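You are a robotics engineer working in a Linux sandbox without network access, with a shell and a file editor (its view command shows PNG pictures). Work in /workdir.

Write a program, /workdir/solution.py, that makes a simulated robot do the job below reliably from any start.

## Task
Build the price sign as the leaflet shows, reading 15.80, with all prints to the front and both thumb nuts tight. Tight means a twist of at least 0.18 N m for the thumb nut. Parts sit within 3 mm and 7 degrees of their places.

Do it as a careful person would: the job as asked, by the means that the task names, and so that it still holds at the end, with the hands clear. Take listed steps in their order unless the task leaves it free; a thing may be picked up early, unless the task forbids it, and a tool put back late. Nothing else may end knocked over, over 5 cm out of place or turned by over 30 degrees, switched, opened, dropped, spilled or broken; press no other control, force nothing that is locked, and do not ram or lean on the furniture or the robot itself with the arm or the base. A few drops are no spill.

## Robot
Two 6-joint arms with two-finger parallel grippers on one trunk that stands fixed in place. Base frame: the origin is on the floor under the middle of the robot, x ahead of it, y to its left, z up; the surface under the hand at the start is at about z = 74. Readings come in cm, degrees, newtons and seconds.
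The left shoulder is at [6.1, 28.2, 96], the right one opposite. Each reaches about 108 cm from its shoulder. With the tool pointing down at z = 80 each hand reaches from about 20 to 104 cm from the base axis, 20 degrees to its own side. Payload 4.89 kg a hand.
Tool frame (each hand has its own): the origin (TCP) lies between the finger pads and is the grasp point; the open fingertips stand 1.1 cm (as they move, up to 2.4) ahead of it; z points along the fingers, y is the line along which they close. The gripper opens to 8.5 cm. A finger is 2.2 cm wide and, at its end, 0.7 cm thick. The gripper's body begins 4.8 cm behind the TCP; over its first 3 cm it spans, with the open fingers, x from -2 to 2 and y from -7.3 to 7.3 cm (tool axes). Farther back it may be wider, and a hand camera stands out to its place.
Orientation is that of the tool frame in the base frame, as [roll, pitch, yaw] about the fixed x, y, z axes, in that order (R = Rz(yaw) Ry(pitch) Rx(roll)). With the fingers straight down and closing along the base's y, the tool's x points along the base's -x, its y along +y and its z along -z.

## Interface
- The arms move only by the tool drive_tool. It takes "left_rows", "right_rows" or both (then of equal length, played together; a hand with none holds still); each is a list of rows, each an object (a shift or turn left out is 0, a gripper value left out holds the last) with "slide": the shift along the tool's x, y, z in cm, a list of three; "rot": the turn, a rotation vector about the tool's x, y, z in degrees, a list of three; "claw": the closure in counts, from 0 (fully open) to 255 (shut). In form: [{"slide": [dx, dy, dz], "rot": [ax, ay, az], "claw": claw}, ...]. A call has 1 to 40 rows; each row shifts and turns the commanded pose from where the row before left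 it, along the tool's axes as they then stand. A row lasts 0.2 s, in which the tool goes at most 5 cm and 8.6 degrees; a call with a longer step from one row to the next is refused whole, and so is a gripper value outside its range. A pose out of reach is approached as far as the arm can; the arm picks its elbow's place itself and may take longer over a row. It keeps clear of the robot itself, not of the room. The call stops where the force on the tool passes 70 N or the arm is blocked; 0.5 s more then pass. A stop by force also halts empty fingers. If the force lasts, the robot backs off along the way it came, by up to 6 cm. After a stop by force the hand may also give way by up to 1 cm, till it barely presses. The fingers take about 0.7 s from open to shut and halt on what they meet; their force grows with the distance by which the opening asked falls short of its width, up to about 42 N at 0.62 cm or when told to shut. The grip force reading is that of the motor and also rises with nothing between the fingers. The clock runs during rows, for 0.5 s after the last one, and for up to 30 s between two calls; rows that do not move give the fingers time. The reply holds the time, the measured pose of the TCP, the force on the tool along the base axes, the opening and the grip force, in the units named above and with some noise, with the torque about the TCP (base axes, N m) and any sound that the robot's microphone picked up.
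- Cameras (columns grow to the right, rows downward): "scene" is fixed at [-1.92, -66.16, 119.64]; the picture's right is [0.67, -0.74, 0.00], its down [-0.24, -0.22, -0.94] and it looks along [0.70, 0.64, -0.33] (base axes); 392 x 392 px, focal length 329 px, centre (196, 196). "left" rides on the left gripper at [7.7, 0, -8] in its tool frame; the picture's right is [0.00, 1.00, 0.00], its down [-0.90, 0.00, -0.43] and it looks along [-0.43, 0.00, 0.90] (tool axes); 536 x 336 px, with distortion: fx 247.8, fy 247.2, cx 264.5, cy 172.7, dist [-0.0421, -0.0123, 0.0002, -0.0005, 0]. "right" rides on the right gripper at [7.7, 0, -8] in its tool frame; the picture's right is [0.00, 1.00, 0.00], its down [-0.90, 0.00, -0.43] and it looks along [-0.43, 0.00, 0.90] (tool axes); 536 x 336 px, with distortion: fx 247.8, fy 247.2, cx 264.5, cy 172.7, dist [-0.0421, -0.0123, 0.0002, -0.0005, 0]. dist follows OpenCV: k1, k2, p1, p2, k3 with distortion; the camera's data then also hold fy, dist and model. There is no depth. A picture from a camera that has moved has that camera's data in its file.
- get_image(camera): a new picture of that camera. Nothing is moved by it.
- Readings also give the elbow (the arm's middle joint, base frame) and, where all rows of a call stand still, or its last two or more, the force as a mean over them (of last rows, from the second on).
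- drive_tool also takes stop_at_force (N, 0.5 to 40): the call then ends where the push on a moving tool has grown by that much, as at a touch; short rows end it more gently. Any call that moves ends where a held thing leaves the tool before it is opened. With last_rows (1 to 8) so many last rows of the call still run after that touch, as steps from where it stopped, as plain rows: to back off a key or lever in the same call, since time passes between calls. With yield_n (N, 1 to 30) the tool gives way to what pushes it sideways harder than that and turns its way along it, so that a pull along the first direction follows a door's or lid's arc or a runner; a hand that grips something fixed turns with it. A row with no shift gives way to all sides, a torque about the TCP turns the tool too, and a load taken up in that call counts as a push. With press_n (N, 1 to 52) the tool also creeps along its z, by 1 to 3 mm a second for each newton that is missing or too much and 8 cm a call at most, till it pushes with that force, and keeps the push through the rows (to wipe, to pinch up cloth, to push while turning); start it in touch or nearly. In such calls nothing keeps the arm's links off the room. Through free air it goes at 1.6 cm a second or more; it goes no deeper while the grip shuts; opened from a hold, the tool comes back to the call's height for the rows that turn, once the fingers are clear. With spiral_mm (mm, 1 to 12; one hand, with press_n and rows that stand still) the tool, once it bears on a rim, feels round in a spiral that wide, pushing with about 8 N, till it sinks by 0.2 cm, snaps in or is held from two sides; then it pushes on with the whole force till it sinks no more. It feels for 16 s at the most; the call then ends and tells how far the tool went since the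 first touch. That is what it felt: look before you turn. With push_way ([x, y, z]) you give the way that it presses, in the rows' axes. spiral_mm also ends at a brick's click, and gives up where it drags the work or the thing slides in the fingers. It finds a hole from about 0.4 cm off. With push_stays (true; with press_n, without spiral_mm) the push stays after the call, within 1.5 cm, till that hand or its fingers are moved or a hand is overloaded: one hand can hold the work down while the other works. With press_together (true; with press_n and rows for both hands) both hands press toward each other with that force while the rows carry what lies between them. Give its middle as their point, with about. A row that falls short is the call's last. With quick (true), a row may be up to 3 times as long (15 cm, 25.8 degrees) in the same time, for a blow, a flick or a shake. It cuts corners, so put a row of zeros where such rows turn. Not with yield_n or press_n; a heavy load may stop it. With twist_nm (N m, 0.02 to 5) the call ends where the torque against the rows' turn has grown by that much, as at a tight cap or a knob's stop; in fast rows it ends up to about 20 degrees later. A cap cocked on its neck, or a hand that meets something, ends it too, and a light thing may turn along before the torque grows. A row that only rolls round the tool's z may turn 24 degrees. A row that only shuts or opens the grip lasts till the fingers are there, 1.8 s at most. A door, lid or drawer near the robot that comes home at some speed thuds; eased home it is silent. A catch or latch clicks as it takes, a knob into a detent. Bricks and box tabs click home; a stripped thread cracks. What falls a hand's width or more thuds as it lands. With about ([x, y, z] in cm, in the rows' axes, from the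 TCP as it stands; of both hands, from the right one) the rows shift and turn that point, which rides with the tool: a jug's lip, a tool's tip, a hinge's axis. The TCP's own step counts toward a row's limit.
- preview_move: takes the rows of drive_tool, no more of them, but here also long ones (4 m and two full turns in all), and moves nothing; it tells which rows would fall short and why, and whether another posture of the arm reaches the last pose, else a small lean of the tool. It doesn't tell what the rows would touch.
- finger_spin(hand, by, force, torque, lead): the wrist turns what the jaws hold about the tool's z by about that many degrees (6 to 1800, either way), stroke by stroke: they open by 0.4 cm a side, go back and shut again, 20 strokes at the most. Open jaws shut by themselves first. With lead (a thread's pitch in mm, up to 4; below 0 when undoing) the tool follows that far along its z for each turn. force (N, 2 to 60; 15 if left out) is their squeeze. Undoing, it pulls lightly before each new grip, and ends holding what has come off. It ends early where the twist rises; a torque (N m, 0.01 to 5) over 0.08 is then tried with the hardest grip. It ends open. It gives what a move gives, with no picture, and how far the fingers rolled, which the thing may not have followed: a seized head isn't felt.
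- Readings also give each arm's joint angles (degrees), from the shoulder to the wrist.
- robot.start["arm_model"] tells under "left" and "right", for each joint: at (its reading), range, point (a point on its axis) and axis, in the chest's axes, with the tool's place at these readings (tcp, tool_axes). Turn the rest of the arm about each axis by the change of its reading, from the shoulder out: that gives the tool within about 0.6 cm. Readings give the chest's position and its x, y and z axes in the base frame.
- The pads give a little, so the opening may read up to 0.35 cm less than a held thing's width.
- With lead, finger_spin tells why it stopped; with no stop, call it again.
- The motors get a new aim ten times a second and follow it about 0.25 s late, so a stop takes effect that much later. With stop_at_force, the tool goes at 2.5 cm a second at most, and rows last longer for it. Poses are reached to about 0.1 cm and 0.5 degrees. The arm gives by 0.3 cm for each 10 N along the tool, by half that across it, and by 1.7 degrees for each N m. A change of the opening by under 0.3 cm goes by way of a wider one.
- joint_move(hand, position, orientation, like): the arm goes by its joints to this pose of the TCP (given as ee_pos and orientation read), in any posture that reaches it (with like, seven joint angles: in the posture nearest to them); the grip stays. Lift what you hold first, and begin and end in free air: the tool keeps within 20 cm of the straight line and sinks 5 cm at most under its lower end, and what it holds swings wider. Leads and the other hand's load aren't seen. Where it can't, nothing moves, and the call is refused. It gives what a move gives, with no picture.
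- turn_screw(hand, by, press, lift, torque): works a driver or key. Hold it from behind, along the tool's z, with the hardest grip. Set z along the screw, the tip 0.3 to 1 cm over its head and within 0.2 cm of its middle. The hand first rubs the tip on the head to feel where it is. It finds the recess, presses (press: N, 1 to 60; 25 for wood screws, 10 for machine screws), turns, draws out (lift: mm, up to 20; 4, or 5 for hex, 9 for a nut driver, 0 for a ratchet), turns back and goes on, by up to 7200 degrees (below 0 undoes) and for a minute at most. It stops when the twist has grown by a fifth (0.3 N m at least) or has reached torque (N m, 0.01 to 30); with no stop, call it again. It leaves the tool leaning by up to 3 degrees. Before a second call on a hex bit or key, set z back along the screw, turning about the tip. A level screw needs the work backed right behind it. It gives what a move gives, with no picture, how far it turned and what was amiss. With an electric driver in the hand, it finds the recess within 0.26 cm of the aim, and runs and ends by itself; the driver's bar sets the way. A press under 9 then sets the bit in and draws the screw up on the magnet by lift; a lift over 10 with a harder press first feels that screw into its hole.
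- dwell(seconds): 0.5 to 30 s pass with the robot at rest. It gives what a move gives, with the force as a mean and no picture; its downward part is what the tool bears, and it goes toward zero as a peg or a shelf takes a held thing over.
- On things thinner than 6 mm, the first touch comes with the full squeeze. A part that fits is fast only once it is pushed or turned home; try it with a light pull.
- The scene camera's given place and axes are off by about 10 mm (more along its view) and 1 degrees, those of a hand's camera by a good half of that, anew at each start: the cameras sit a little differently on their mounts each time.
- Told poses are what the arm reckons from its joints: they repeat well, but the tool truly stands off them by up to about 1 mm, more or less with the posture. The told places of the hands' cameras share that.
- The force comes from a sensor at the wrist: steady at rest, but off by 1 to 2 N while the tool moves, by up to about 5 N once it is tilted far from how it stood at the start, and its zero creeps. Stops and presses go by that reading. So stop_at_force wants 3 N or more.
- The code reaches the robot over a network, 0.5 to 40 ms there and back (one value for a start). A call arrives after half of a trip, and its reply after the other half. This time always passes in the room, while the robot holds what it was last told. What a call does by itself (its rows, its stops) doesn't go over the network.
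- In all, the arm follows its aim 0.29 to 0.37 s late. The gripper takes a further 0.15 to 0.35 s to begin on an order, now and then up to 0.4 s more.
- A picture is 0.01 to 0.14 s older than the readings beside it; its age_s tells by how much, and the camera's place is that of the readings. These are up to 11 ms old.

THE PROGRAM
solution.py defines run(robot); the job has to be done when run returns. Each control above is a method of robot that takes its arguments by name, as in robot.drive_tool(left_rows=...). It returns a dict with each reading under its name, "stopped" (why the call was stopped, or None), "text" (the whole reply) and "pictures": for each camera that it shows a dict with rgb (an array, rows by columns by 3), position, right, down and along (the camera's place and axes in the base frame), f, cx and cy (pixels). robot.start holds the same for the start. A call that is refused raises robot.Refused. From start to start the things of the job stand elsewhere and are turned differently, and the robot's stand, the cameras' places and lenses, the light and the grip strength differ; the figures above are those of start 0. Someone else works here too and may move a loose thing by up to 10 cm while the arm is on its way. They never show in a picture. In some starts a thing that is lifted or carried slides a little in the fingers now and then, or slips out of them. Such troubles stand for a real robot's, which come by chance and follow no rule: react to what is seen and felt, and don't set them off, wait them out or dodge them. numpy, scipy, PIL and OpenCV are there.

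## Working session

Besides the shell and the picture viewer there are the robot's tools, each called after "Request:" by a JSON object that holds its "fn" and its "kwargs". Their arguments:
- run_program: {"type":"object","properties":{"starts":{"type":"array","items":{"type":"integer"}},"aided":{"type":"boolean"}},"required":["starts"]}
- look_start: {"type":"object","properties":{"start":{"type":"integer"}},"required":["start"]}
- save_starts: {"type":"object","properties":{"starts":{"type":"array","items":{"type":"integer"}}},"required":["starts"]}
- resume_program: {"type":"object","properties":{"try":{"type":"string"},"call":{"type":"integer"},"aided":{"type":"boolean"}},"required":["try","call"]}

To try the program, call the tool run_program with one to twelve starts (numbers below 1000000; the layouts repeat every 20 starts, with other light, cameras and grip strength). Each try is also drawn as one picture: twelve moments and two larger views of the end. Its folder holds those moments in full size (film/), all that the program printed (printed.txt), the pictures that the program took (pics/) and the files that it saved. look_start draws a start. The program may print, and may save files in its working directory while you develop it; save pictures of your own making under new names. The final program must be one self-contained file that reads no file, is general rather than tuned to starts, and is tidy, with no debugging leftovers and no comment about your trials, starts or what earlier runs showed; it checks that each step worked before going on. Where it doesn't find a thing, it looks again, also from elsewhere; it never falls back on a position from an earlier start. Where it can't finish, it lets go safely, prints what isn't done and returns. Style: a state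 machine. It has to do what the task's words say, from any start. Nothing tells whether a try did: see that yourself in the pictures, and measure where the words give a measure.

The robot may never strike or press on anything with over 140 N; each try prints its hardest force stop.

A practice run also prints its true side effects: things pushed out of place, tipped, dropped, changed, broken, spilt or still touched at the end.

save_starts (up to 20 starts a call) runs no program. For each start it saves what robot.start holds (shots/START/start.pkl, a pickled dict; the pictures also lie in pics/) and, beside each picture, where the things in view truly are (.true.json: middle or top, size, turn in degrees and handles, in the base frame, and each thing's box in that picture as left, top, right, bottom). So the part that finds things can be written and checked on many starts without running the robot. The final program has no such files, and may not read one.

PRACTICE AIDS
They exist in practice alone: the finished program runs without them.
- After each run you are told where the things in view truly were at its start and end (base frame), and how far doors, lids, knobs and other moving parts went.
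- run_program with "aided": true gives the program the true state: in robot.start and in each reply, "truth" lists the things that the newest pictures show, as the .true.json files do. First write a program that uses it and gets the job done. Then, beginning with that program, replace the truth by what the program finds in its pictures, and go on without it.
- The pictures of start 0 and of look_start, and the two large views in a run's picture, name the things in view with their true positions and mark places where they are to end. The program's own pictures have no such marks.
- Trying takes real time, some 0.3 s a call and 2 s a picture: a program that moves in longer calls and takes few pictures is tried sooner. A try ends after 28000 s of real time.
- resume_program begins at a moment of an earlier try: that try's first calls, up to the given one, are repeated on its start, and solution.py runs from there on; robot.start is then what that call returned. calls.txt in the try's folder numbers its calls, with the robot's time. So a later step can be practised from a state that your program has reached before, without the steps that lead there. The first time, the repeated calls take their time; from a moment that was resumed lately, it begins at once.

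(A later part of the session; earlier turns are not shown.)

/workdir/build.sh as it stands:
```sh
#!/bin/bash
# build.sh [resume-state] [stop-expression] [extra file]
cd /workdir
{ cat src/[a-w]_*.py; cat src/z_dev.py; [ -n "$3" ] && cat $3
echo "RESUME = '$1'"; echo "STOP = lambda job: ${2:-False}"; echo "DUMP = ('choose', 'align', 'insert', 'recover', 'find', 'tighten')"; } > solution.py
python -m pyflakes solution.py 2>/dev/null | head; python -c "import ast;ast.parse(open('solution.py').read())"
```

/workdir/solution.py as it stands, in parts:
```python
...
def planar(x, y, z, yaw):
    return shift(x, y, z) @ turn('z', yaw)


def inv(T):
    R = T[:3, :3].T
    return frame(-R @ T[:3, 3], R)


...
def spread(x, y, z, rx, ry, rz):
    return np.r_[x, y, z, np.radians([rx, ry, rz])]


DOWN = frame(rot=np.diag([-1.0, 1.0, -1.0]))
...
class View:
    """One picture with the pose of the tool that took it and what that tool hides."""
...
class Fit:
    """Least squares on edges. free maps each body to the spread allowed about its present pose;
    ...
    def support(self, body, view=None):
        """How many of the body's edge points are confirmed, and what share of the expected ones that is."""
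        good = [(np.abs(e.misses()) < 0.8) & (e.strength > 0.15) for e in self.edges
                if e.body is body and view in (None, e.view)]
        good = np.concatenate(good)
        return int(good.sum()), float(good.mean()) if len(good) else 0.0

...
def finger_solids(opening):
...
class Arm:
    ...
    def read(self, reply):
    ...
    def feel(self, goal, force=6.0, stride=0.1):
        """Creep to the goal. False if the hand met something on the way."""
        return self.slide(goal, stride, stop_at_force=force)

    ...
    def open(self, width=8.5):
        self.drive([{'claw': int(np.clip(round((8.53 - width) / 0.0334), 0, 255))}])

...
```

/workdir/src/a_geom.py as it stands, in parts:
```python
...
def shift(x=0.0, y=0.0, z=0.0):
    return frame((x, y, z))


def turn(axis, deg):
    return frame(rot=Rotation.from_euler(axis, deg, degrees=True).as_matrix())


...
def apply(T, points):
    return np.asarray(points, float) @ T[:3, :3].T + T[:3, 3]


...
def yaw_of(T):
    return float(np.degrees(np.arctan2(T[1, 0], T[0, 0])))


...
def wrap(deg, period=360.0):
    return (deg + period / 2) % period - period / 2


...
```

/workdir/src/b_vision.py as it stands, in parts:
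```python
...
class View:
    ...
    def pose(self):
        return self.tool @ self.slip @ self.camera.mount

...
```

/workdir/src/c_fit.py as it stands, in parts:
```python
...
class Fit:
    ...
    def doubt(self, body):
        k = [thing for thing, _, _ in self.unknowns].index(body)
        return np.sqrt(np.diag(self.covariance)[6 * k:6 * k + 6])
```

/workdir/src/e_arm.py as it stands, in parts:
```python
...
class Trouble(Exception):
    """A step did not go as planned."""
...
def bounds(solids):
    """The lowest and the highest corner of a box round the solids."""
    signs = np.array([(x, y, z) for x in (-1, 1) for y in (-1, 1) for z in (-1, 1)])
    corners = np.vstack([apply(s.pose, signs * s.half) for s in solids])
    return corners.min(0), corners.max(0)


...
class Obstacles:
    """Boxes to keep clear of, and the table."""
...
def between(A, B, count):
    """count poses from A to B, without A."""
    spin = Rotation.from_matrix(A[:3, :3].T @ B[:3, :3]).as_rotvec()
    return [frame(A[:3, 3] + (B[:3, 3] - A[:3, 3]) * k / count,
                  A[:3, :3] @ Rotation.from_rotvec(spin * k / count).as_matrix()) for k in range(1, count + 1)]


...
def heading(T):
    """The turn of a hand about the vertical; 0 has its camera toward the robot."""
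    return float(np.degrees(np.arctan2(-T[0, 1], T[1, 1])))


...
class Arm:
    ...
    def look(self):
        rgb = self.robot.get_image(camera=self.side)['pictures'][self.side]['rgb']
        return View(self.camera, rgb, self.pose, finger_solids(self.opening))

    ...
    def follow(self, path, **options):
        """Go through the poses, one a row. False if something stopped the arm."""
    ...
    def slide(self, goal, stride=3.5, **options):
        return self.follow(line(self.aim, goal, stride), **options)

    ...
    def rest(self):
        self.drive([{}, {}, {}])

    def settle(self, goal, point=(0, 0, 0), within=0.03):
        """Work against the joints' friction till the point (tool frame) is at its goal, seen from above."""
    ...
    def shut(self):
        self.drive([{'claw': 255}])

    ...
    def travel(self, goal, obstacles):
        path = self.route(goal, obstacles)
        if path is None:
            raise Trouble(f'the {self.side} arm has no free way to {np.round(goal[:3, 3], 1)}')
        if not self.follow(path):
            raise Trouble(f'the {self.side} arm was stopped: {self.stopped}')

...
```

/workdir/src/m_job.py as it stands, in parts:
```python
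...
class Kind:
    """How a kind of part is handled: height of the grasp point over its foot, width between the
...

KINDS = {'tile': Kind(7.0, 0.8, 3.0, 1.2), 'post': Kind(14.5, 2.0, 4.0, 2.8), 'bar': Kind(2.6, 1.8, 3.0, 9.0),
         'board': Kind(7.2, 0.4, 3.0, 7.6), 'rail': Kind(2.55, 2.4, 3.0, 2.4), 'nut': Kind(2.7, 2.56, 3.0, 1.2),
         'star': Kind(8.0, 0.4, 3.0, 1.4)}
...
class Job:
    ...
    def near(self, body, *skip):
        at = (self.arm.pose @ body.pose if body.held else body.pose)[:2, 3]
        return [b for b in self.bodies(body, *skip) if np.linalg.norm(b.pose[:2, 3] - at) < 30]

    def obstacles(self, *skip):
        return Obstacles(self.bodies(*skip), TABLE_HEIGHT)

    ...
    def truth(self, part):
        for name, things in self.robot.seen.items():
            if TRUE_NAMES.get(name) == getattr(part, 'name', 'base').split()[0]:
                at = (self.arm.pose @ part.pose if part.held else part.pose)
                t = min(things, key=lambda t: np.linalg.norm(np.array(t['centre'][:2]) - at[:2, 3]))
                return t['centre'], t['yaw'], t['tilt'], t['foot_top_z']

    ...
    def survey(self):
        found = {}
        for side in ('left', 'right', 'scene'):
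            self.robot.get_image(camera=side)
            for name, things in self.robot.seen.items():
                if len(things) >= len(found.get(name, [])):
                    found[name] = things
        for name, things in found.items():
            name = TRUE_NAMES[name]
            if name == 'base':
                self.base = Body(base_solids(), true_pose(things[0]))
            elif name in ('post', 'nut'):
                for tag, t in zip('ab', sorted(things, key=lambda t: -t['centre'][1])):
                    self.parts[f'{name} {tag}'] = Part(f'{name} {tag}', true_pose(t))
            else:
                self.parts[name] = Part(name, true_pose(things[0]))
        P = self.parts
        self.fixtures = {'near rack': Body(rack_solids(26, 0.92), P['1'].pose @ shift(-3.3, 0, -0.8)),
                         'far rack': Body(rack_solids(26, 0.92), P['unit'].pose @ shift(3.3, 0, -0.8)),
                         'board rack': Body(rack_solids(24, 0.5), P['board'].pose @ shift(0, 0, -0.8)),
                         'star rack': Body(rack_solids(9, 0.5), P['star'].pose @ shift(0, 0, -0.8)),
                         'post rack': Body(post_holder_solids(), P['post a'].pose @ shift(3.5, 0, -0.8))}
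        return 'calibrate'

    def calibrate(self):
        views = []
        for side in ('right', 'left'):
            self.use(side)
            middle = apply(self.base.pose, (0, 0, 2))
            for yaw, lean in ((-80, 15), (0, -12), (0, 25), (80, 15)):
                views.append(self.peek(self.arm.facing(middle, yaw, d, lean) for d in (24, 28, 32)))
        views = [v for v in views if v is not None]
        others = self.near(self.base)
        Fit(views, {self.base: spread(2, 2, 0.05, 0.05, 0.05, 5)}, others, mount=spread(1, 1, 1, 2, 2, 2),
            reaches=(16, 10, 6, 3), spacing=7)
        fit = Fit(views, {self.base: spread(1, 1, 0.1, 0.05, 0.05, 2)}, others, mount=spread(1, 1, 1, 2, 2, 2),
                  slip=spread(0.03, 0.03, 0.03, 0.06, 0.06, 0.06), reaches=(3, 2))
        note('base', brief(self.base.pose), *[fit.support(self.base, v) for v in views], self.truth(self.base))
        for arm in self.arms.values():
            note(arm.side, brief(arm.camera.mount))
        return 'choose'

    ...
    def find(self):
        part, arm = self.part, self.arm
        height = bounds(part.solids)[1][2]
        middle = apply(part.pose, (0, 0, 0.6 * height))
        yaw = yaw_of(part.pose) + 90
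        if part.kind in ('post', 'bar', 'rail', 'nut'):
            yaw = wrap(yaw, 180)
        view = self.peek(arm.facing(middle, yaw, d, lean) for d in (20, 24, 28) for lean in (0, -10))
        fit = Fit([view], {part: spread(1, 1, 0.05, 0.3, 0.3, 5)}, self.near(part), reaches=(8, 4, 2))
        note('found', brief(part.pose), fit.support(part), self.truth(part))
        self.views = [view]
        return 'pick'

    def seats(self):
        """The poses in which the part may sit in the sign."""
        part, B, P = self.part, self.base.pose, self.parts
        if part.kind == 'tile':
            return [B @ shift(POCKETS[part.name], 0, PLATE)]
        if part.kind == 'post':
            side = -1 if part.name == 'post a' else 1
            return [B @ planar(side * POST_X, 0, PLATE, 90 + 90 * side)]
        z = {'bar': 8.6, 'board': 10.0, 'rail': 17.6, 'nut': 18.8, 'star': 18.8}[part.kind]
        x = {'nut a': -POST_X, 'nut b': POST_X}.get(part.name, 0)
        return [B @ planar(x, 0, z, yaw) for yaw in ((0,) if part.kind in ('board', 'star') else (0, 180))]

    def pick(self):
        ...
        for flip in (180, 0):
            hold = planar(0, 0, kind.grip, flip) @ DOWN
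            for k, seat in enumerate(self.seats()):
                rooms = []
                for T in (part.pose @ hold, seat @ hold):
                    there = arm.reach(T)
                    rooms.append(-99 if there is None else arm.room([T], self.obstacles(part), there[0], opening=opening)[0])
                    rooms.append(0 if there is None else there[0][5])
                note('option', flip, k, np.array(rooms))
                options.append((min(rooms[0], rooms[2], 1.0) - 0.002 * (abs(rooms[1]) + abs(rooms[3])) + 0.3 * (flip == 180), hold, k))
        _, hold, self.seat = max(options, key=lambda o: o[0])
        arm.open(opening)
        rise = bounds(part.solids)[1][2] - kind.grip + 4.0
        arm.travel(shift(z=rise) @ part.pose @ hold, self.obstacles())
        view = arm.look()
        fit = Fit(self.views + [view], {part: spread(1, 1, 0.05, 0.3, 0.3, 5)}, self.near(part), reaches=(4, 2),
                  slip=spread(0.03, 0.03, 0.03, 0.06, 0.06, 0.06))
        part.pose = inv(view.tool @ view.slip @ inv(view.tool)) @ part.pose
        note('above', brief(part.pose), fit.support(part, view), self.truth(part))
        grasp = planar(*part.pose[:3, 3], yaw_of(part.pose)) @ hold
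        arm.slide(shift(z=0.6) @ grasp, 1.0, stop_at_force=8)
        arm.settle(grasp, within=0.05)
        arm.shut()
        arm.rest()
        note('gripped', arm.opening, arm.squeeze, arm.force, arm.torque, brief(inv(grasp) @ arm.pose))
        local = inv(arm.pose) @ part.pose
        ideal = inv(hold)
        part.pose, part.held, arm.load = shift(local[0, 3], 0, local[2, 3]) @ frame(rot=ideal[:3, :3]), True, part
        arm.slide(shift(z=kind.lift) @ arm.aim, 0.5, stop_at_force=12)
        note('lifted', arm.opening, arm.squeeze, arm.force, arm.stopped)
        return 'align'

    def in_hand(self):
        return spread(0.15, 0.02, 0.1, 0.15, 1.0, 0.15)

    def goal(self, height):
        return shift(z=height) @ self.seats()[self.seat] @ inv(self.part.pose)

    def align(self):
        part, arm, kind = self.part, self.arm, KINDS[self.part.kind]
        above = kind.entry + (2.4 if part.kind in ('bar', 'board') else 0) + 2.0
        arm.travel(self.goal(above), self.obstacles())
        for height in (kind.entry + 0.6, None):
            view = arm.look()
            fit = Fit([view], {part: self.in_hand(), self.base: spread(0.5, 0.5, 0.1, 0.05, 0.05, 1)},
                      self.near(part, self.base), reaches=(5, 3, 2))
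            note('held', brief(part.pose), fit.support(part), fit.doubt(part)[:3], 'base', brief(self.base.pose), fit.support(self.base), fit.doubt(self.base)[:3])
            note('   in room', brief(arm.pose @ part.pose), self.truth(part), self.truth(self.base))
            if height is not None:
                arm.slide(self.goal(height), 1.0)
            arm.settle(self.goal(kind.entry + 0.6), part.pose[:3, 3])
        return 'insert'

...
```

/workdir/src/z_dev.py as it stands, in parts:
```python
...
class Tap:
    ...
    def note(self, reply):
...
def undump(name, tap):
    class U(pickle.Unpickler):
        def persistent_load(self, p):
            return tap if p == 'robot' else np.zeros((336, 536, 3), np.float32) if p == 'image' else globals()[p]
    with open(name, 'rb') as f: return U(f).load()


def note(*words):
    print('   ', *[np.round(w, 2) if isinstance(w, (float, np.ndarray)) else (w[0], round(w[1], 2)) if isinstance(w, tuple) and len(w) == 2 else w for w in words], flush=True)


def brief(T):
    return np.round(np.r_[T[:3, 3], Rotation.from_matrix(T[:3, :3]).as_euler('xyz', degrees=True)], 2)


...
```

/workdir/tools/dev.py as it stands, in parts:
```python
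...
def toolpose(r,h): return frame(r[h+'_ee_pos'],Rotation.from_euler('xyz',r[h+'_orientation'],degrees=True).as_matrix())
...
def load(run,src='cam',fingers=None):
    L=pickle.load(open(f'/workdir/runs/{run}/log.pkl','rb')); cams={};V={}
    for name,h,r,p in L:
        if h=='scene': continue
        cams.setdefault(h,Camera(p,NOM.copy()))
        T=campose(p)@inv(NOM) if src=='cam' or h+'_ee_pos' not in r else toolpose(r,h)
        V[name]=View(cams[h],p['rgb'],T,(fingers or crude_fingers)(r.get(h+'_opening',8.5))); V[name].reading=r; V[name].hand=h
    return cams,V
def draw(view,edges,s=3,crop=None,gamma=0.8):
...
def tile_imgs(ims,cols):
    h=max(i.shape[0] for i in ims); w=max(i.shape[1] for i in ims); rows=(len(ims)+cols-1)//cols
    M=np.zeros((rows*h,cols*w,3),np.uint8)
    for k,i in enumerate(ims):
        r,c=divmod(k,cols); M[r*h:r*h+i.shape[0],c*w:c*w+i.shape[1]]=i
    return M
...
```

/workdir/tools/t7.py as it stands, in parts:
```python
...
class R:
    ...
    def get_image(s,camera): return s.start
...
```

```bash
cd /workdir
cat >> tools/dev.py <<'E'
exec(compile(open('/workdir/src/z_dev.py').read(),'z_dev','exec'))
class FakeTap:
    seen={}
def state(run,pat='last'):
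    f=sorted(glob.glob(f'/workdir/runs/{run}/state_{pat}*.pkl'))[0]; return undump(f,FakeTap())
def loadrun(run,job=None):
    """[(call,label,side,view,truth)] for each hand picture of a dev run"""
    job=job or state(run); L=pickle.load(open(f'/workdir/runs/{run}/log.pkl','rb'))
    gets=[l for l in L if l[1]=='get_image']; pics=sorted(glob.glob(f'/workdir/runs/{run}/pics/*.png'),key=lambda f:int(os.path.basename(f).split('_')[0]))[-len(gets):]
    last=None; out=[]; k=0
    for l in L:
        if l[1]!='get_image':
            if 'left_ee_pos' in l[4]: last=l[4]
            continue
        f=pics[k]; k+=1; h=l[3]['camera']
        if h=='scene' or last is None: continue
        v=View(job.arms[h].camera,cv2.imread(f)[...,::-1],toolpose(last,h),finger_solids(last[h+'_opening'])); v.call,v.label,v.side,v.truth,v.opening,v.file=l[0],l[2],h,l[4].get('truth'),last[h+'_opening'],f
        out.append(v)
    return out
E
cat > tools/t8.py <<'E'
exec(open('/workdir/tools/dev.py').read())
run='010_start0'; V=loadrun(run); ims=[]
for c in (42,70,101,215):
    job=state(run,f'insert_{c}'); v=[v for v in V if v.call<c][-1]; v.camera=job.arm.camera; part=job.part
    part.pose=inv(planar(0,0,KINDS[part.kind].grip,180)@DOWN)
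    F=Fit([v],{part:job.in_hand(),job.base:spread(.5,.5,.1,.05,.05,1)},job.near(part,job.base),reaches=(5,3,2),spacing=3)
    print(brief(part.pose),F.support(part)); ims.append(draw(v,F.edges,4,(190,70,340,290)))
cv2.imwrite('v/a.png',tile_imgs(ims,4))
E
python tools/t8.py
```

```text
[  0.15  -0.02   6.82 179.92  -0.32  -0.03] (39, 0.8863636363636364)
[  0.08  -0.01   7.02 179.99  -0.3   -0.01] (16, 0.5517241379310345)
[   0.13    0.      7.   -179.98   -0.1     0.  ] (34, 0.9444444444444444)
[   0.02   -0.02   14.47 -179.98   -0.03   -0.02] (54, 0.574468085106383)
```

View /workdir/v/a.png

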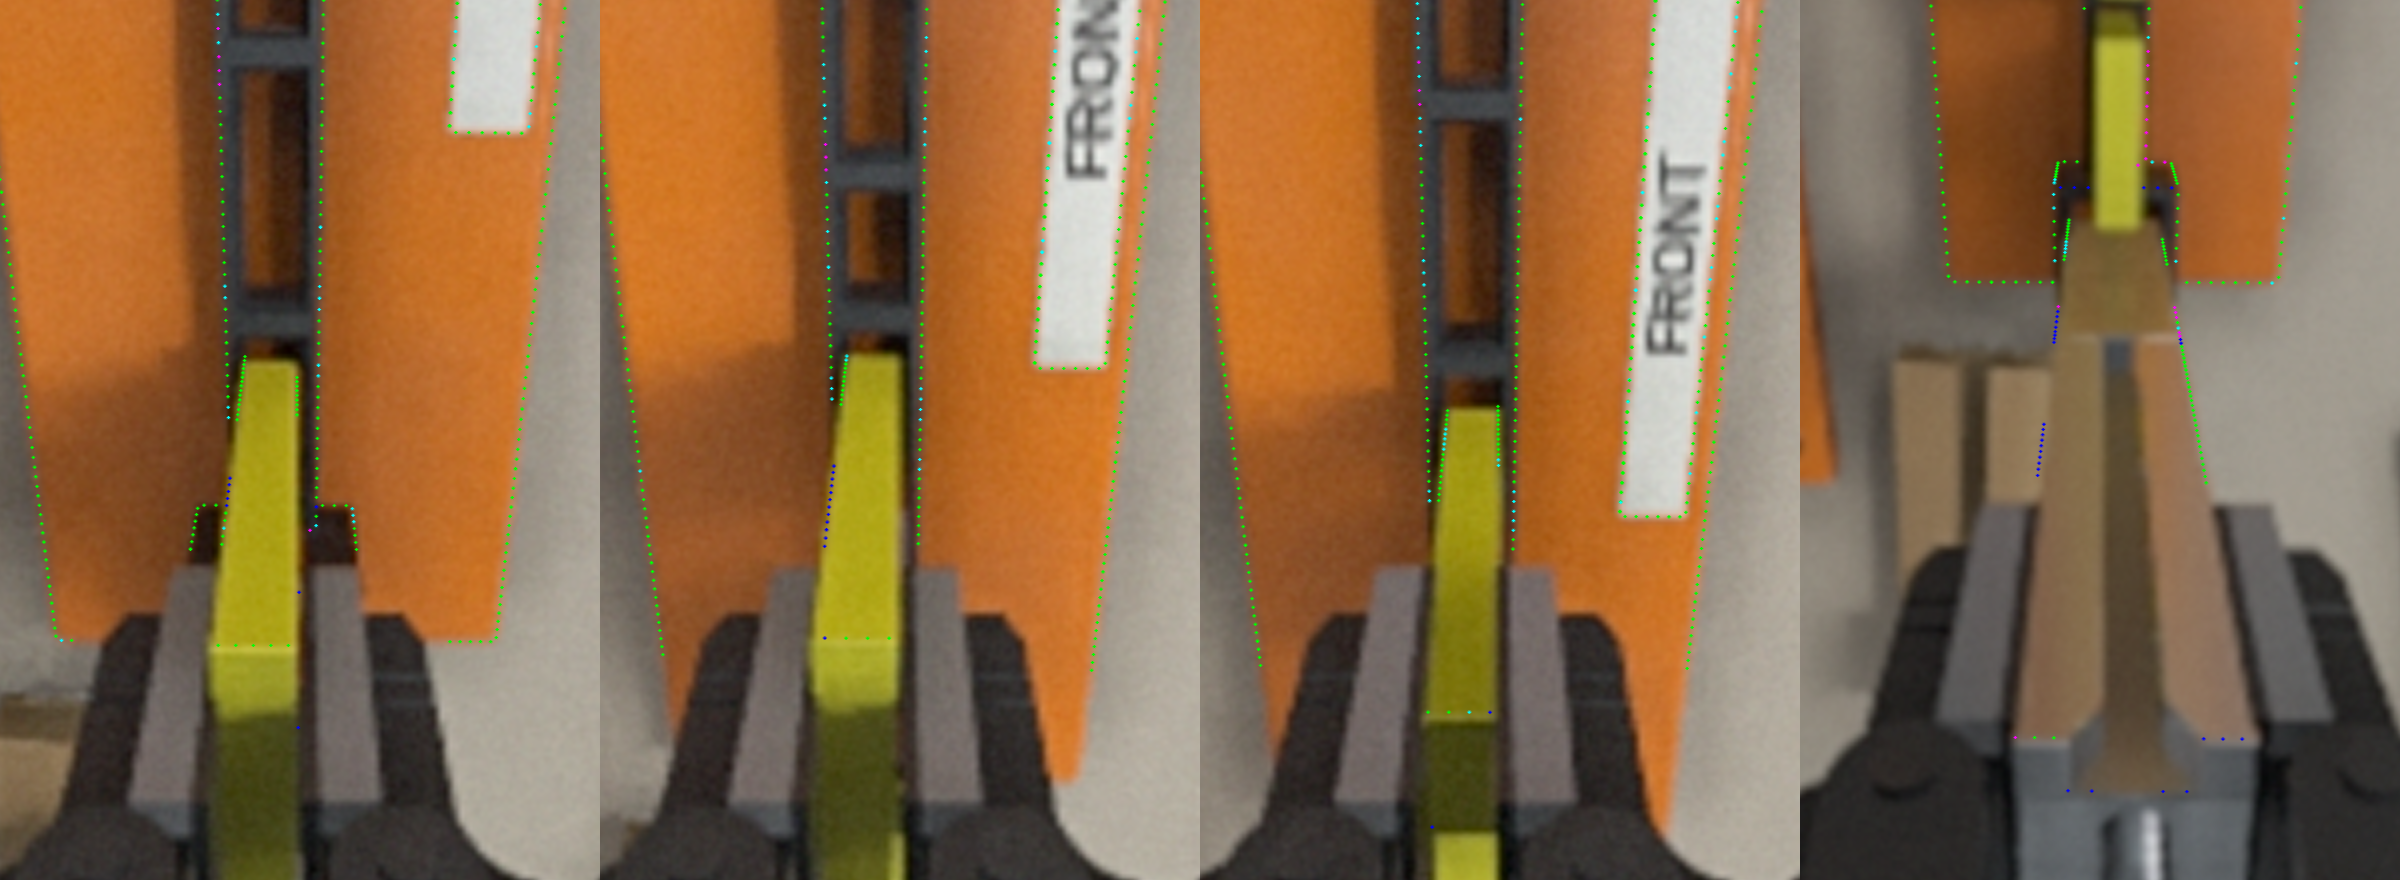

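```bash
cd /workdir; python - <<'E'
s=open('src/m_job.py').read()
a=s.index("    def align(self):")
s=s[:a]+'''    def event(self, where):
        """dev: compare all with the truth"""
        out = False
        for body in [self.base] + list(self.parts.values()):
            t = self.truth(body)
            name = getattr(body, 'name', 'base')
            if t is None or (name[:3] in ('pos', 'nut') and len(self.robot.seen['grooved post' if name[0] == 'p' else 'thumb nut']) < 2 and not body.held): continue
            T = self.arm.pose @ body.pose if body.held else body.pose
            size = {'post': 18.4, 'bar': 1.4, 'board': 7.2, 'rail': 2.6, 'nut': 1.6, 'star': 8.8, 'base': 4.4}.get(name.split()[0], 7.0)
            d = np.array(t[0]) - apply(T, (0, 0, size / 2))
            dy = 0 if name[:3] == 'nut' else wrap(t[1] - yaw_of(T), 180)
            if np.linalg.norm(d) > 0.3 or abs(dy) > 2.5 or t[2] > 2:
                print('EVENT', where, name, 'held' if body.held else '', 'room', d, 'own', d @ T[:3, :3], 'dyaw', round(dy), t, 'open', self.arm.opening, [x for x in self.arm.text.split('\\n') if x.startswith(('sound', 'stopped', 'heard'))])
                if body.held or t[2] > 5: out = True
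                else:
                    new = planar(t[0][0], t[0][1], t[3][0], t[1])
                    body.pose = new
        if out:
            raise Trouble('event')

    def align(self):
        part, arm, kind = self.part, self.arm, KINDS[self.part.kind]
        above = kind.entry + (2.4 if part.kind in ('bar', 'board') else 0) + 2.0
        arm.look(); self.event('lifted')
        try:
            arm.travel(self.goal(above), self.obstacles())
        finally:
            view = arm.look(); self.event('carried')
        fit = Fit([view], {self.base: spread(0.2, 0.2, 0.1, 0.05, 0.05, 1)}, self.near(self.base) + [part], reaches=(5, 3, 2))
        note('base', brief(self.base.pose), fit.support(self.base), fit.doubt(self.base)[:3])
        arm.slide(self.goal(kind.entry + 0.6), 1.0, stop_at_force=6)
        arm.settle(self.goal(kind.entry + 0.6), part.pose[:3, 3], 0.05)
        arm.look(); self.event('aligned')
        return 'insert'

    def insert(self):
        part, arm, kind = self.part, self.arm, KINDS[self.part.kind]
        arm.feel(shift(z=-kind.entry - 0.6 - 0.4) @ arm.aim, 6.0)
        miss = inv(self.seats()[self.seat]) @ arm.pose @ part.pose
        note('stopped', str(arm.stopped)[:20], arm.force, arm.torque, brief(miss))
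        if miss[2, 3] > (0.8 if part.kind == 'nut' else 0.3):
            arm.look(); self.event('jam')
            raise Trouble('jam')
        return 'tighten' if part.kind == 'nut' else 'release'

    def tighten(self):
        arm = self.arm
        for _ in range(6):
            arm.read(self.robot.finger_spin(hand=arm.side, by=1800, force=15, torque=0.35, lead=1.0))
            arm.aim = arm.pose
            note('spin', arm.text.split('\\n')[-3:], brief(arm.pose))
            if arm.stopped:
                break
        arm.shut()
        before = heading(arm.pose)
        arm.follow(between(arm.aim, arm.aim @ turn('z', 40), 40), twist_nm=0.26)
        note('check', str(arm.stopped)[:150], before - heading(arm.pose))
        return 'release'

    def release(self):
        part, arm, kind = self.part, self.arm, KINDS[self.part.kind]
        arm.open(kind.width + 1.6)
        part.pose, part.held, arm.load = self.seats()[self.seat], False, None
        arm.slide(shift(z=bounds(part.solids)[1][2] - kind.grip + 5.0) @ arm.aim, 1.5)
        view = arm.look(); self.event('placed')
        part.placed = True
        return 'choose'
'''
s=s.replace("{'bar': 8.6, 'board': 10.0,","{'bar': 8.8, 'board': 10.2,").replace("Kind(2.6, 1.8, 3.0, 9.0)","Kind(2.6, 1.8, 3.0, 8.8)").replace("Kind(7.2, 0.4, 3.0, 7.6)","Kind(7.2, 0.4, 3.0, 7.4)")
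s=s.replace("""        fit = Fit([view], {part: spread(1, 1, 0.05, 0.3, 0.3, 5)}, self.near(part), reaches=(8, 4, 2))""","""        self.event('find')
        fit = Fit([view], {part: spread(1, 1, 0.05, 0.3, 0.3, 5)}, self.near(part), reaches=(8, 4, 2))""")
s=s.replace("""        view = arm.look()
        fit = Fit(self.views + [view],""","""        view = arm.look()
        was = part.pose
        self.event('above')
        if part.pose is not was:
            return 'find'
        fit = Fit(self.views + [view],""")
s=s.replace("                note('option', flip, k, np.array(rooms))\n","")
s=s.replace("arm.settle(grasp, within=0.05)\n        arm.shut()\n        arm.rest()","arm.slide(shift(z=-0.6) @ arm.aim)\n        arm.settle(grasp, within=0.08)\n        arm.shut()\n        arm.look(); self.event('gripped')")
s=s.replace("""        for side in ('left', 'right', 'scene'):
            self.robot.get_image(camera=side)
""","""        for side, at in (('left', (55, 30)), ('right', (55, -25)), ('right', (40, -20)), ('scene', None)):
            if at:
                self.arms[side].travel(planar(*at, 114, 0) @ turn('y', 12) @ DOWN, Obstacles([], 74))
            self.robot.get_image(camera=side)
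""")
s=s.replace("        views = [v for v in views if v is not None]\n","        views = [v for v in views if v is not None]\n        self.event('calibrate')\n")
open('src/m_job.py','w').write(s)
E
./build.sh
```

```text
(no output)
```

Request:
{"fn": "run_program", "kwargs": {"starts": [1,2,3,4], "aided": true}}

```text
start 1: the program ran to its end; ended at 139 s after 100 calls; force stops 0; side effects: none; picture: runs/016_start1/film.png
truly, at the start (base frame, cm): sign base middle [64.1, -3.5, 76.2], turned -92.0 degrees; number one tile middle [45.8, 21.0, 78.3], turned -106.0 degrees; number five tile middle [64.2, 25.4, 78.3], turned -106.0 degrees; decimal point tile middle [44.0, 14.6, 78.3], turned -106.0 degrees; number eight tile middle [69.5, 44.5, 78.3], turned -106.0 degrees; number zero tile middle [47.6, 27.3, 78.3], turned -106.0 degrees; unit tile middle [67.8, 38.1, 78.3], turned -106.0 degrees; grooved post middle [54.9, -35.1, 84.0], turned -79.0 degrees; grooved post middle [56.3, -42.0, 84.0], turned 101.0 degrees; middle bar middle [49.5, -3.8, 74.7], turned 104.0 degrees; name board middle [69.7, -34.5, 78.4], turned -99.0 degrees; top rail middle [77.2, 6.2, 75.3], turned 111.0 degrees; offer star middle [80.4, 32.4, 79.2], turned -60.0 degrees; thumb nut middle [50.8, -21.9, 74.8], turned -37.0 degrees; thumb nut middle [60.8, -26.9, 74.8], turned -116.0 degrees; number six tile middle [49.4, 33.7, 78.3], turned -106.0 degrees
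truly, at the end (base frame, cm): sign base middle [64.1, -3.5, 76.2], turned -92.0 degrees; number one tile middle [64.5, 6.3, 79.1], turned -92.0 degrees; number five tile middle [64.3, 2.2, 79.1], turned -93.0 degrees; decimal point tile middle [64.2, -1.0, 79.1], turned -92.0 degrees; number eight tile middle [69.5, 44.5, 78.3], turned -106.0 degrees; number zero tile middle [47.6, 27.3, 78.3], turned -106.0 degrees; unit tile middle [67.8, 38.1, 78.3], turned -106.0 degrees; grooved post middle [54.9, -35.1, 84.0], turned -79.0 degrees; grooved post middle [56.3, -42.0, 84.0], turned 101.0 degrees; middle bar middle [49.5, -3.8, 74.7], turned 104.0 degrees; name board middle [69.7, -34.5, 78.4], turned -99.0 degrees; top rail middle [77.2, 6.2, 75.3], turned 111.0 degrees; offer star middle [80.4, 32.4, 79.2], turned -60.0 degrees; thumb nut middle [50.8, -21.9, 74.8], turned -37.0 degrees; thumb nut middle [60.8, -26.9, 74.8], turned -116.0 degrees; far tile holder middle [66.9, 34.9, 75.0], turned -106.0 degrees
 0.    0.29]
    lifted 0.89 32.6 [-0.1  0.2 -0.5] None
[39] 56s align 1
    base [ 64.16  -3.49  74.05  -0.13  -0.05 -92.15] (271, 0.97) [0.02 0.   0.02]
[45] 61s insert 1
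    stopped stopped in row 20 (l [-0.1 -0.1  0.9] [ 0.01 -0.06 -0.02] [-0.   -0.03 -0.02 -0.07 -0.05  0.15]
[46] 66s release 1
[49] 69s choose 1
[49] 69s find 5
    found [  64.2    25.4    74.81   -0.06   -0.02 -105.77] (29, 0.64) ([64.2, 25.4, 78.3], -106.0, 0, [74.8, 81.8])
[51] 72s pick 5
    above [  64.17   25.41   74.83   -0.13   -0.01 -105.53] (22, 0.45) ([64.2, 25.4, 78.3], -106.0, 0, [74.8, 81.8])
    gripped 0.89 32.3 [0.1 0.2 0.8] [-0.03 -0.02 -0.01] [ 0.01  0.02  0.03 -0.   -0.1  -0.13]
    lifted 0.89 32.9 [-0.3  0.4 -0.3] None
[60] 84s align 5
    base [ 64.14  -3.51  74.05  -0.12  -0.05 -92.15] (289, 0.98) [0.02 0.   0.02]
[66] 90s insert 5
    stopped stopped in row 22 (l [0.  0.  0.9] [-0.01 -0.04  0.01] [ 0.02  0.01  0.01  0.12  0.15 -0.05]
[67] 95s release 5
[70] 97s choose 5
[70] 97s find .
    found [  44.01   14.69   74.8    -0.01    0.05 -106.29] (23, 0.68) ([44.0, 14.6, 78.3], -106.0, 0, [74.8, 81.8])
[72] 101s pick .
    above [  43.97   14.7    74.81   -0.02    0.1  -105.85] (10, 0.29) ([44.0, 14.6, 78.3], -106.0, 0, [74.8, 81.8])
    gripped 0.79 32.8 [-0.4  0.1  1. ] [ 0.   -0.08 -0.01] [ 0.04 -0.03  0.01 -0.   -0.1  -0.15]
    lifted 0.79 33.0 [-0.3 -0.1 -0.7] None
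[80] 112s align .
    base [ 64.14  -3.51  74.06  -0.13  -0.05 -92.2 ] (286, 0.96) [0.02 0.   0.02]
[86] 118s insert .
    stopped stopped in row 22 (l [-0.1  0.5  0.7] [-0.04 -0.07 -0.03] [-0.02  0.01 -0.02  0.13 -0.16  0.2 ]
[87] 123s release .
[90] 126s choose .
[90] 126s find 8
    found [  69.55   44.45   74.81   -0.01   -0.   -105.26] (24, 0.55) ([69.5, 44.5, 78.3], -106.0, 0, [74.8, 81.8])
[92] 129s pick 8
    above [  69.5    44.47   74.85   -0.03   -0.01 -105.67] (19, 0.47) ([69.5, 44.5, 78.3], -106.0, 0, [74.8, 81.8])
Traceback (most recent call last):
  File "solution.py", line 1137, in run
    job.advance()
    ~~~~~~~~~~~^^
  File "solution.py", line 826, in advance
    self.state = getattr(self, self.state)()
                 ~~~~~~~~~~~~~~~~~~~~~~~~~^^
  File "solution.py", line 977, in pick
    arm.settle(grasp, within=0.08)
    ~~~~~~~~~~^^^^^^^^^^^^^^^^^^^^
  File "solution.py", line 682, in settle
    raise Trouble(f'the {self.side} arm was stopped: {self.stopped}')
<run_path>.Trouble: the left arm was stopped: the arm fell short
calls 100 pictures 37 real 87 own 2 clock 139.2

start 2: the program ran to its end; ended at 6 s after 9 calls; force stops 0; side effects: none; picture: runs/016_start2/film.png
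truly, at the start (base frame, cm): sign base middle [59.4, -0.4, 76.2], turned -97.0 degrees; number one tile middle [57.3, 32.7, 78.3], turned -90.0 degrees; number five tile middle [64.9, 22.3, 78.3], turned -90.0 degrees; decimal point tile middle [57.2, 26.1, 78.3], turned -90.0 degrees; number eight tile middle [64.8, 42.1, 78.3], turned -90.0 degrees; number zero tile middle [57.3, 39.3, 78.3], turned -90.0 degrees; unit tile middle [64.9, 35.5, 78.3], turned -90.0 degrees; grooved post middle [57.4, -31.6, 84.0], turned -98.0 degrees; grooved post middle [56.5, -38.5, 84.0], turned 82.0 degrees; middle bar middle [47.1, -15.3, 74.7], turned -101.0 degrees; name board middle [80.7, -29.1, 78.4], turned -100.0 degrees; top rail middle [71.1, 0.4, 75.3], turned -94.0 degrees; offer star middle [83.0, 18.0, 79.2], turned -95.0 degrees; thumb nut middle [61.6, -22.4, 74.8], turned 124.0 degrees; thumb nut middle [78.9, -12.1, 74.8], turned 10.0 degrees; number six tile middle [57.3, 45.9, 78.3], turned -90.0 degrees
truly, at the end (base frame, cm): sign base middle [59.4, -0.4, 76.2], turned -97.0 degrees; number one tile middle [57.3, 32.7, 78.3], turned -90.0 degrees; number five tile middle [64.9, 22.3, 78.3], turned -90.0 degrees; decimal point tile middle [57.2, 26.1, 78.3], turned -90.0 degrees; number eight tile middle [64.8, 42.1, 78.3], turned -90.0 degrees; number zero tile middle [57.3, 39.3, 78.3], turned -90.0 degrees; unit tile middle [64.9, 35.5, 78.3], turned -90.0 degrees; grooved post middle [57.4, -31.6, 84.0], turned -98.0 degrees; grooved post middle [56.5, -38.5, 84.0], turned 82.0 degrees; middle bar middle [47.1, -15.3, 74.7], turned -101.0 degrees; name board middle [80.7, -29.1, 78.4], turned -100.0 degrees; top rail middle [71.1, 0.4, 75.3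], turned -94.0 degrees; offer star middle [83.0, 18.0, 79.2], turned -95.0 degrees; thumb nut middle [61.6, -22.4, 74.8], turned 124.0 degrees; thumb nut middle [78.9, -12.1, 74.8], turned 10.0 degrees; number three tile middle [64.9, 28.9, 78.3], turned -90.0 degrees
[2] 0s survey 
Traceback (most recent call last):
  File "solution.py", line 1137, in run
    job.advance()
    ~~~~~~~~~~~^^
  File "solution.py", line 826, in advance
    self.state = getattr(self, self.state)()
                 ~~~~~~~~~~~~~~~~~~~~~~~~~^^
  File "solution.py", line 879, in survey
    name = TRUE_NAMES[name]
           ~~~~~~~~~~^^^^^^
KeyError: 'name board holder'
calls 9 pictures 6 real 6 own 0 clock 6.0

start 3: the program ran to its end; ended at 6 s after 9 calls; force stops 0; side effects: none; picture: runs/016_start3/film.png
truly, at the start (base frame, cm): sign base middle [59.7, 0.3, 76.2], turned -91.0 degrees; number one tile middle [45.1, 28.6, 78.3], turned -91.0 degrees; number five tile middle [63.3, 24.3, 78.3], turned -85.0 degrees; decimal point tile middle [45.0, 22.0, 78.3], turned -91.0 degrees; number eight tile middle [61.7, 44.0, 78.3], turned -85.0 degrees; number zero tile middle [45.3, 35.2, 78.3], turned -91.0 degrees; unit tile middle [62.3, 37.5, 78.3], turned -85.0 degrees; grooved post middle [51.5, -34.4, 84.0], turned -102.0 degrees; grooved post middle [50.1, -41.3, 84.0], turned 78.0 degrees; middle bar middle [42.0, -15.7, 74.7], turned 43.0 degrees; name board middle [76.2, -34.2, 78.4], turned -101.0 degrees; top rail middle [76.4, 2.2, 75.3], turned 70.0 degrees; offer star middle [86.8, 24.9, 79.2], turned -105.0 degrees; thumb nut middle [58.8, -24.6, 74.8], turned -100.0 degrees; thumb nut middle [65.0, -22.8, 74.8], turned -45.0 degrees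; number three tile middle [62.8, 30.9, 78.3], turned -85.0 degrees
truly, at the end (base frame, cm): sign base middle [59.7, 0.3, 76.2], turned -91.0 degrees; number one tile middle [45.1, 28.6, 78.3], turned -91.0 degrees; number five tile middle [63.3, 24.3, 78.3], turned -85.0 degrees; decimal point tile middle [45.0, 22.0, 78.3], turned -91.0 degrees; number eight tile middle [61.7, 44.0, 78.3], turned -85.0 degrees; number zero tile middle [45.3, 35.2, 78.3], turned -91.0 degrees; unit tile middle [62.3, 37.5, 78.3], turned -85.0 degrees; grooved post middle [51.5, -34.4, 84.0], turned -102.0 degrees; grooved post middle [50.1, -41.3, 84.0], turned 78.0 degrees; middle bar middle [42.0, -15.7, 74.7], turned 43.0 degrees; name board middle [76.2, -34.2, 78.4], turned -101.0 degrees; top rail middle [76.4, 2.2, 75.3], turned 70.0 degrees; offer star middle [86.8, 24.9, 79.2], turned -105.0 degrees; thumb nut middle [58.8, -24.6, 74.8], turned -100.0 degrees; thumb nut middle [65.0, -22.8, 74.8], turned -45.0 degrees; number three tile middle [62.8, 30.9, 78.3], turned -85.0 degrees
[2] 0s survey 
Traceback (most recent call last):
  File "solution.py", line 1137, in run
    job.advance()
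    ~~~~~~~~~~~^^
  File "solution.py", line 826, in advance
    self.state = getattr(self, self.state)()
                 ~~~~~~~~~~~~~~~~~~~~~~~~~^^
  File "solution.py", line 879, in survey
    name = TRUE_NAMES[name]
           ~~~~~~~~~~^^^^^^
KeyError: 'post holder'
calls 9 pictures 6 real 6 own 0 clock 5.8

start 4: the program ran to its end; ended at 891 s after 342 calls; force stops 0; side effects: none; picture: runs/016_start4/film.png
truly, at the start (base frame, cm): sign base middle [46.3, -9.8, 76.2], turned 110.0 degrees; number one tile middle [65.4, 31.9, 78.3], turned -71.0 degrees; number five tile middle [80.2, 23.6, 78.3], turned -75.0 degrees; decimal point tile middle [67.5, 25.6, 78.3], turned -71.0 degrees; number eight tile middle [75.2, 42.8, 78.3], turned -75.0 degrees; number zero tile middle [63.3, 38.2, 78.3], turned -71.0 degrees; unit tile middle [77.0, 36.4, 78.3], turned -75.0 degrees; grooved post middle [70.6, -34.3, 84.0], turned -117.0 degrees; grooved post middle [67.4, -40.5, 84.0], turned 63.0 degrees; middle bar middle [61.7, 12.3, 74.7], turned 167.0 degrees; name board middle [90.1, -29.9, 78.4], turned -83.0 degrees; top rail middle [79.2, 2.5, 75.3], turned -167.0 degrees; offer star middle [88.4, 26.9, 79.2], turned -76.0 degrees; thumb nut middle [69.9, -7.8, 74.8], turned -25.0 degrees; thumb nut middle [71.3, -14.4, 74.8], turned -53.0 degrees; number six tile middle [61.1, 44.4, 78.3], turned -71.0 degrees
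truly, at the end (base frame, cm): sign base middle [46.3, -9.8, 76.2], turned 110.0 degrees; number one tile middle [49.8, -19.1, 79.1], turned 110.0 degrees; number five tile middle [48.4, -15.3, 79.1], turned 109.0 degrees; decimal point tile middle [47.2, -12.2, 79.1], turned 110.0 degrees; number eight tile middle [46.1, -9.2, 79.1], turned 110.0 degrees; number zero tile middle [44.7, -5.4, 79.1], turned 110.0 degrees; unit tile middle [43.1, -1.2, 79.1], turned 110.0 degrees; grooved post middle [50.9, -22.3, 84.8], turned 108.0 degrees; grooved post middle [41.8, 2.7, 84.8], turned -72.0 degrees; middle bar middle [46.4, -9.9, 83.5], turned -70.0 degrees; name board middle [46.3, -9.8, 87.8], turned 110.0 degrees; top rail middle [46.4, -9.9, 92.9], turned -70.0 degrees; offer star middle [46.4, -9.8, 97.2], turned 110.0 degrees; thumb nut middle [50.9, -22.3, 93.6], turned 66.0 degrees; thumb nut middle [41.8, 2.7, 93.6], turned -109.0 degrees
0, 0.0, 0.0], [0.0, 1.0, 0.0], [0.0, 0.0, 1.0]]', 'fingers rolled: 900.0', 'strokes: 6'] [ 50.81 -22.25  95.75 179.2    0.5   40.8 ]
    spin ['fingers rolled: 315.0', 'strokes: 4', 'stopped: the twist at the wrist rose to the torque asked for'] [  50.91  -22.23   95.63 -179.9     0.9    90.  ]
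    check stopped in row 4 (right hand): the torque grew by the amount asked; the commanded pose is now the measured one 2.1
[292] 652s release nut a
[295] 655s choose nut a
[295] 655s find nut b
    found [ 71.28 -14.46  73.99  -0.01   0.01 -53.  ] (47, 0.94) ([71.3, -14.4, 74.8], -53.0, 0, [74.0, 75.6])
[297] 660s pick nut b
    above [ 71.31 -14.42  73.99  -0.02   0.   -53.  ] (44, 0.81) ([71.3, -14.4, 74.8], -53.0, 0, [74.0, 75.6])
    gripped 2.6 27.0 [0.3 1.2 1.7] [-0.19  0.04  0.02] [ 0.    0.01 -0.09 -0.1   0.    0.  ]
    lifted 2.6 26.8 [-0.7  0.3 -0.6] None
[305] 670s align nut b
    base [ 46.34  -9.82  74.11   0.27   0.04 110.15] (91, 1.0) [0.03 0.02 0.05]
[310] 676s insert nut b
    stopped stopped in row 19 (r [-0.1  0.6  1. ] [-0.09  0.02  0.01] [ 0.05 -0.03  0.46 -0.13 -0.06  0.25]
[311] 680s tighten nut b
    spin ['chest axes: [[1.0, 0.0, 0.0], [0.0, 1.0, 0.0], [0.0, 0.0, 1.0]]', 'fingers rolled: 1120.0', 'strokes: 7'] [ 41.77   2.73  95.93 179.5   -0.6   70.6 ]
    spin ['chest axes: [[1.0, 0.0, 0.0], [0.0, 1.0, 0.0], [0.0, 0.0, 1.0]]', 'fingers rolled: 900.0', 'strokes: 6'] [ 41.68   2.62  95.77 180.    -0.2   71.3 ]
    spin ['fingers rolled: 181.0', 'strokes: 4', 'stopped: the twist at the wrist rose to the torque asked for'] [  41.75    2.63   95.8  -180.      0.8  -130.1 ]
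    check stopped in row 3 (right hand): the torque grew by the amount asked; the commanded pose is now the measured one 1.6
[316] 849s release nut b
[319] 852s choose nut b
[320] 856s find star
    found [ 88.4   26.85  74.79   0.16  -0.04 -76.53] (35, 0.6) ([88.4, 26.9, 79.2], -76.0, 0, [74.8, 83.6])
[322] 860s pick star
    above [ 88.43  26.89  74.79   0.26  -0.04 -76.39] (33, 0.97) ([88.4, 26.9, 79.2], -76.0, 0, [74.8, 83.6])
    gripped 0.4 23.1 [-0.8 -0.4 -0.3] [-0.01  0.13 -0.01] [ 0.06 -0.    0.07 -0.1   0.2  -0.19]
    lifted 0.4 22.7 [ 0.2 -0.2 -0.8] None
[331] 873s align star
    base [ 46.31  -9.82  74.16   0.27   0.04 109.92] (120, 1.0) [0.04 0.01 0.06]
[338] 882s insert star
    stopped None [-0.2  0.1  3.6] [0.07 0.04 0.01] [ 0.01  0.04 -0.16 -0.07 -0.24  0.08]
[339] 887s release star
[342] 891s choose star
calls 342 pictures 112 real 627 own 7 clock 890.6
```

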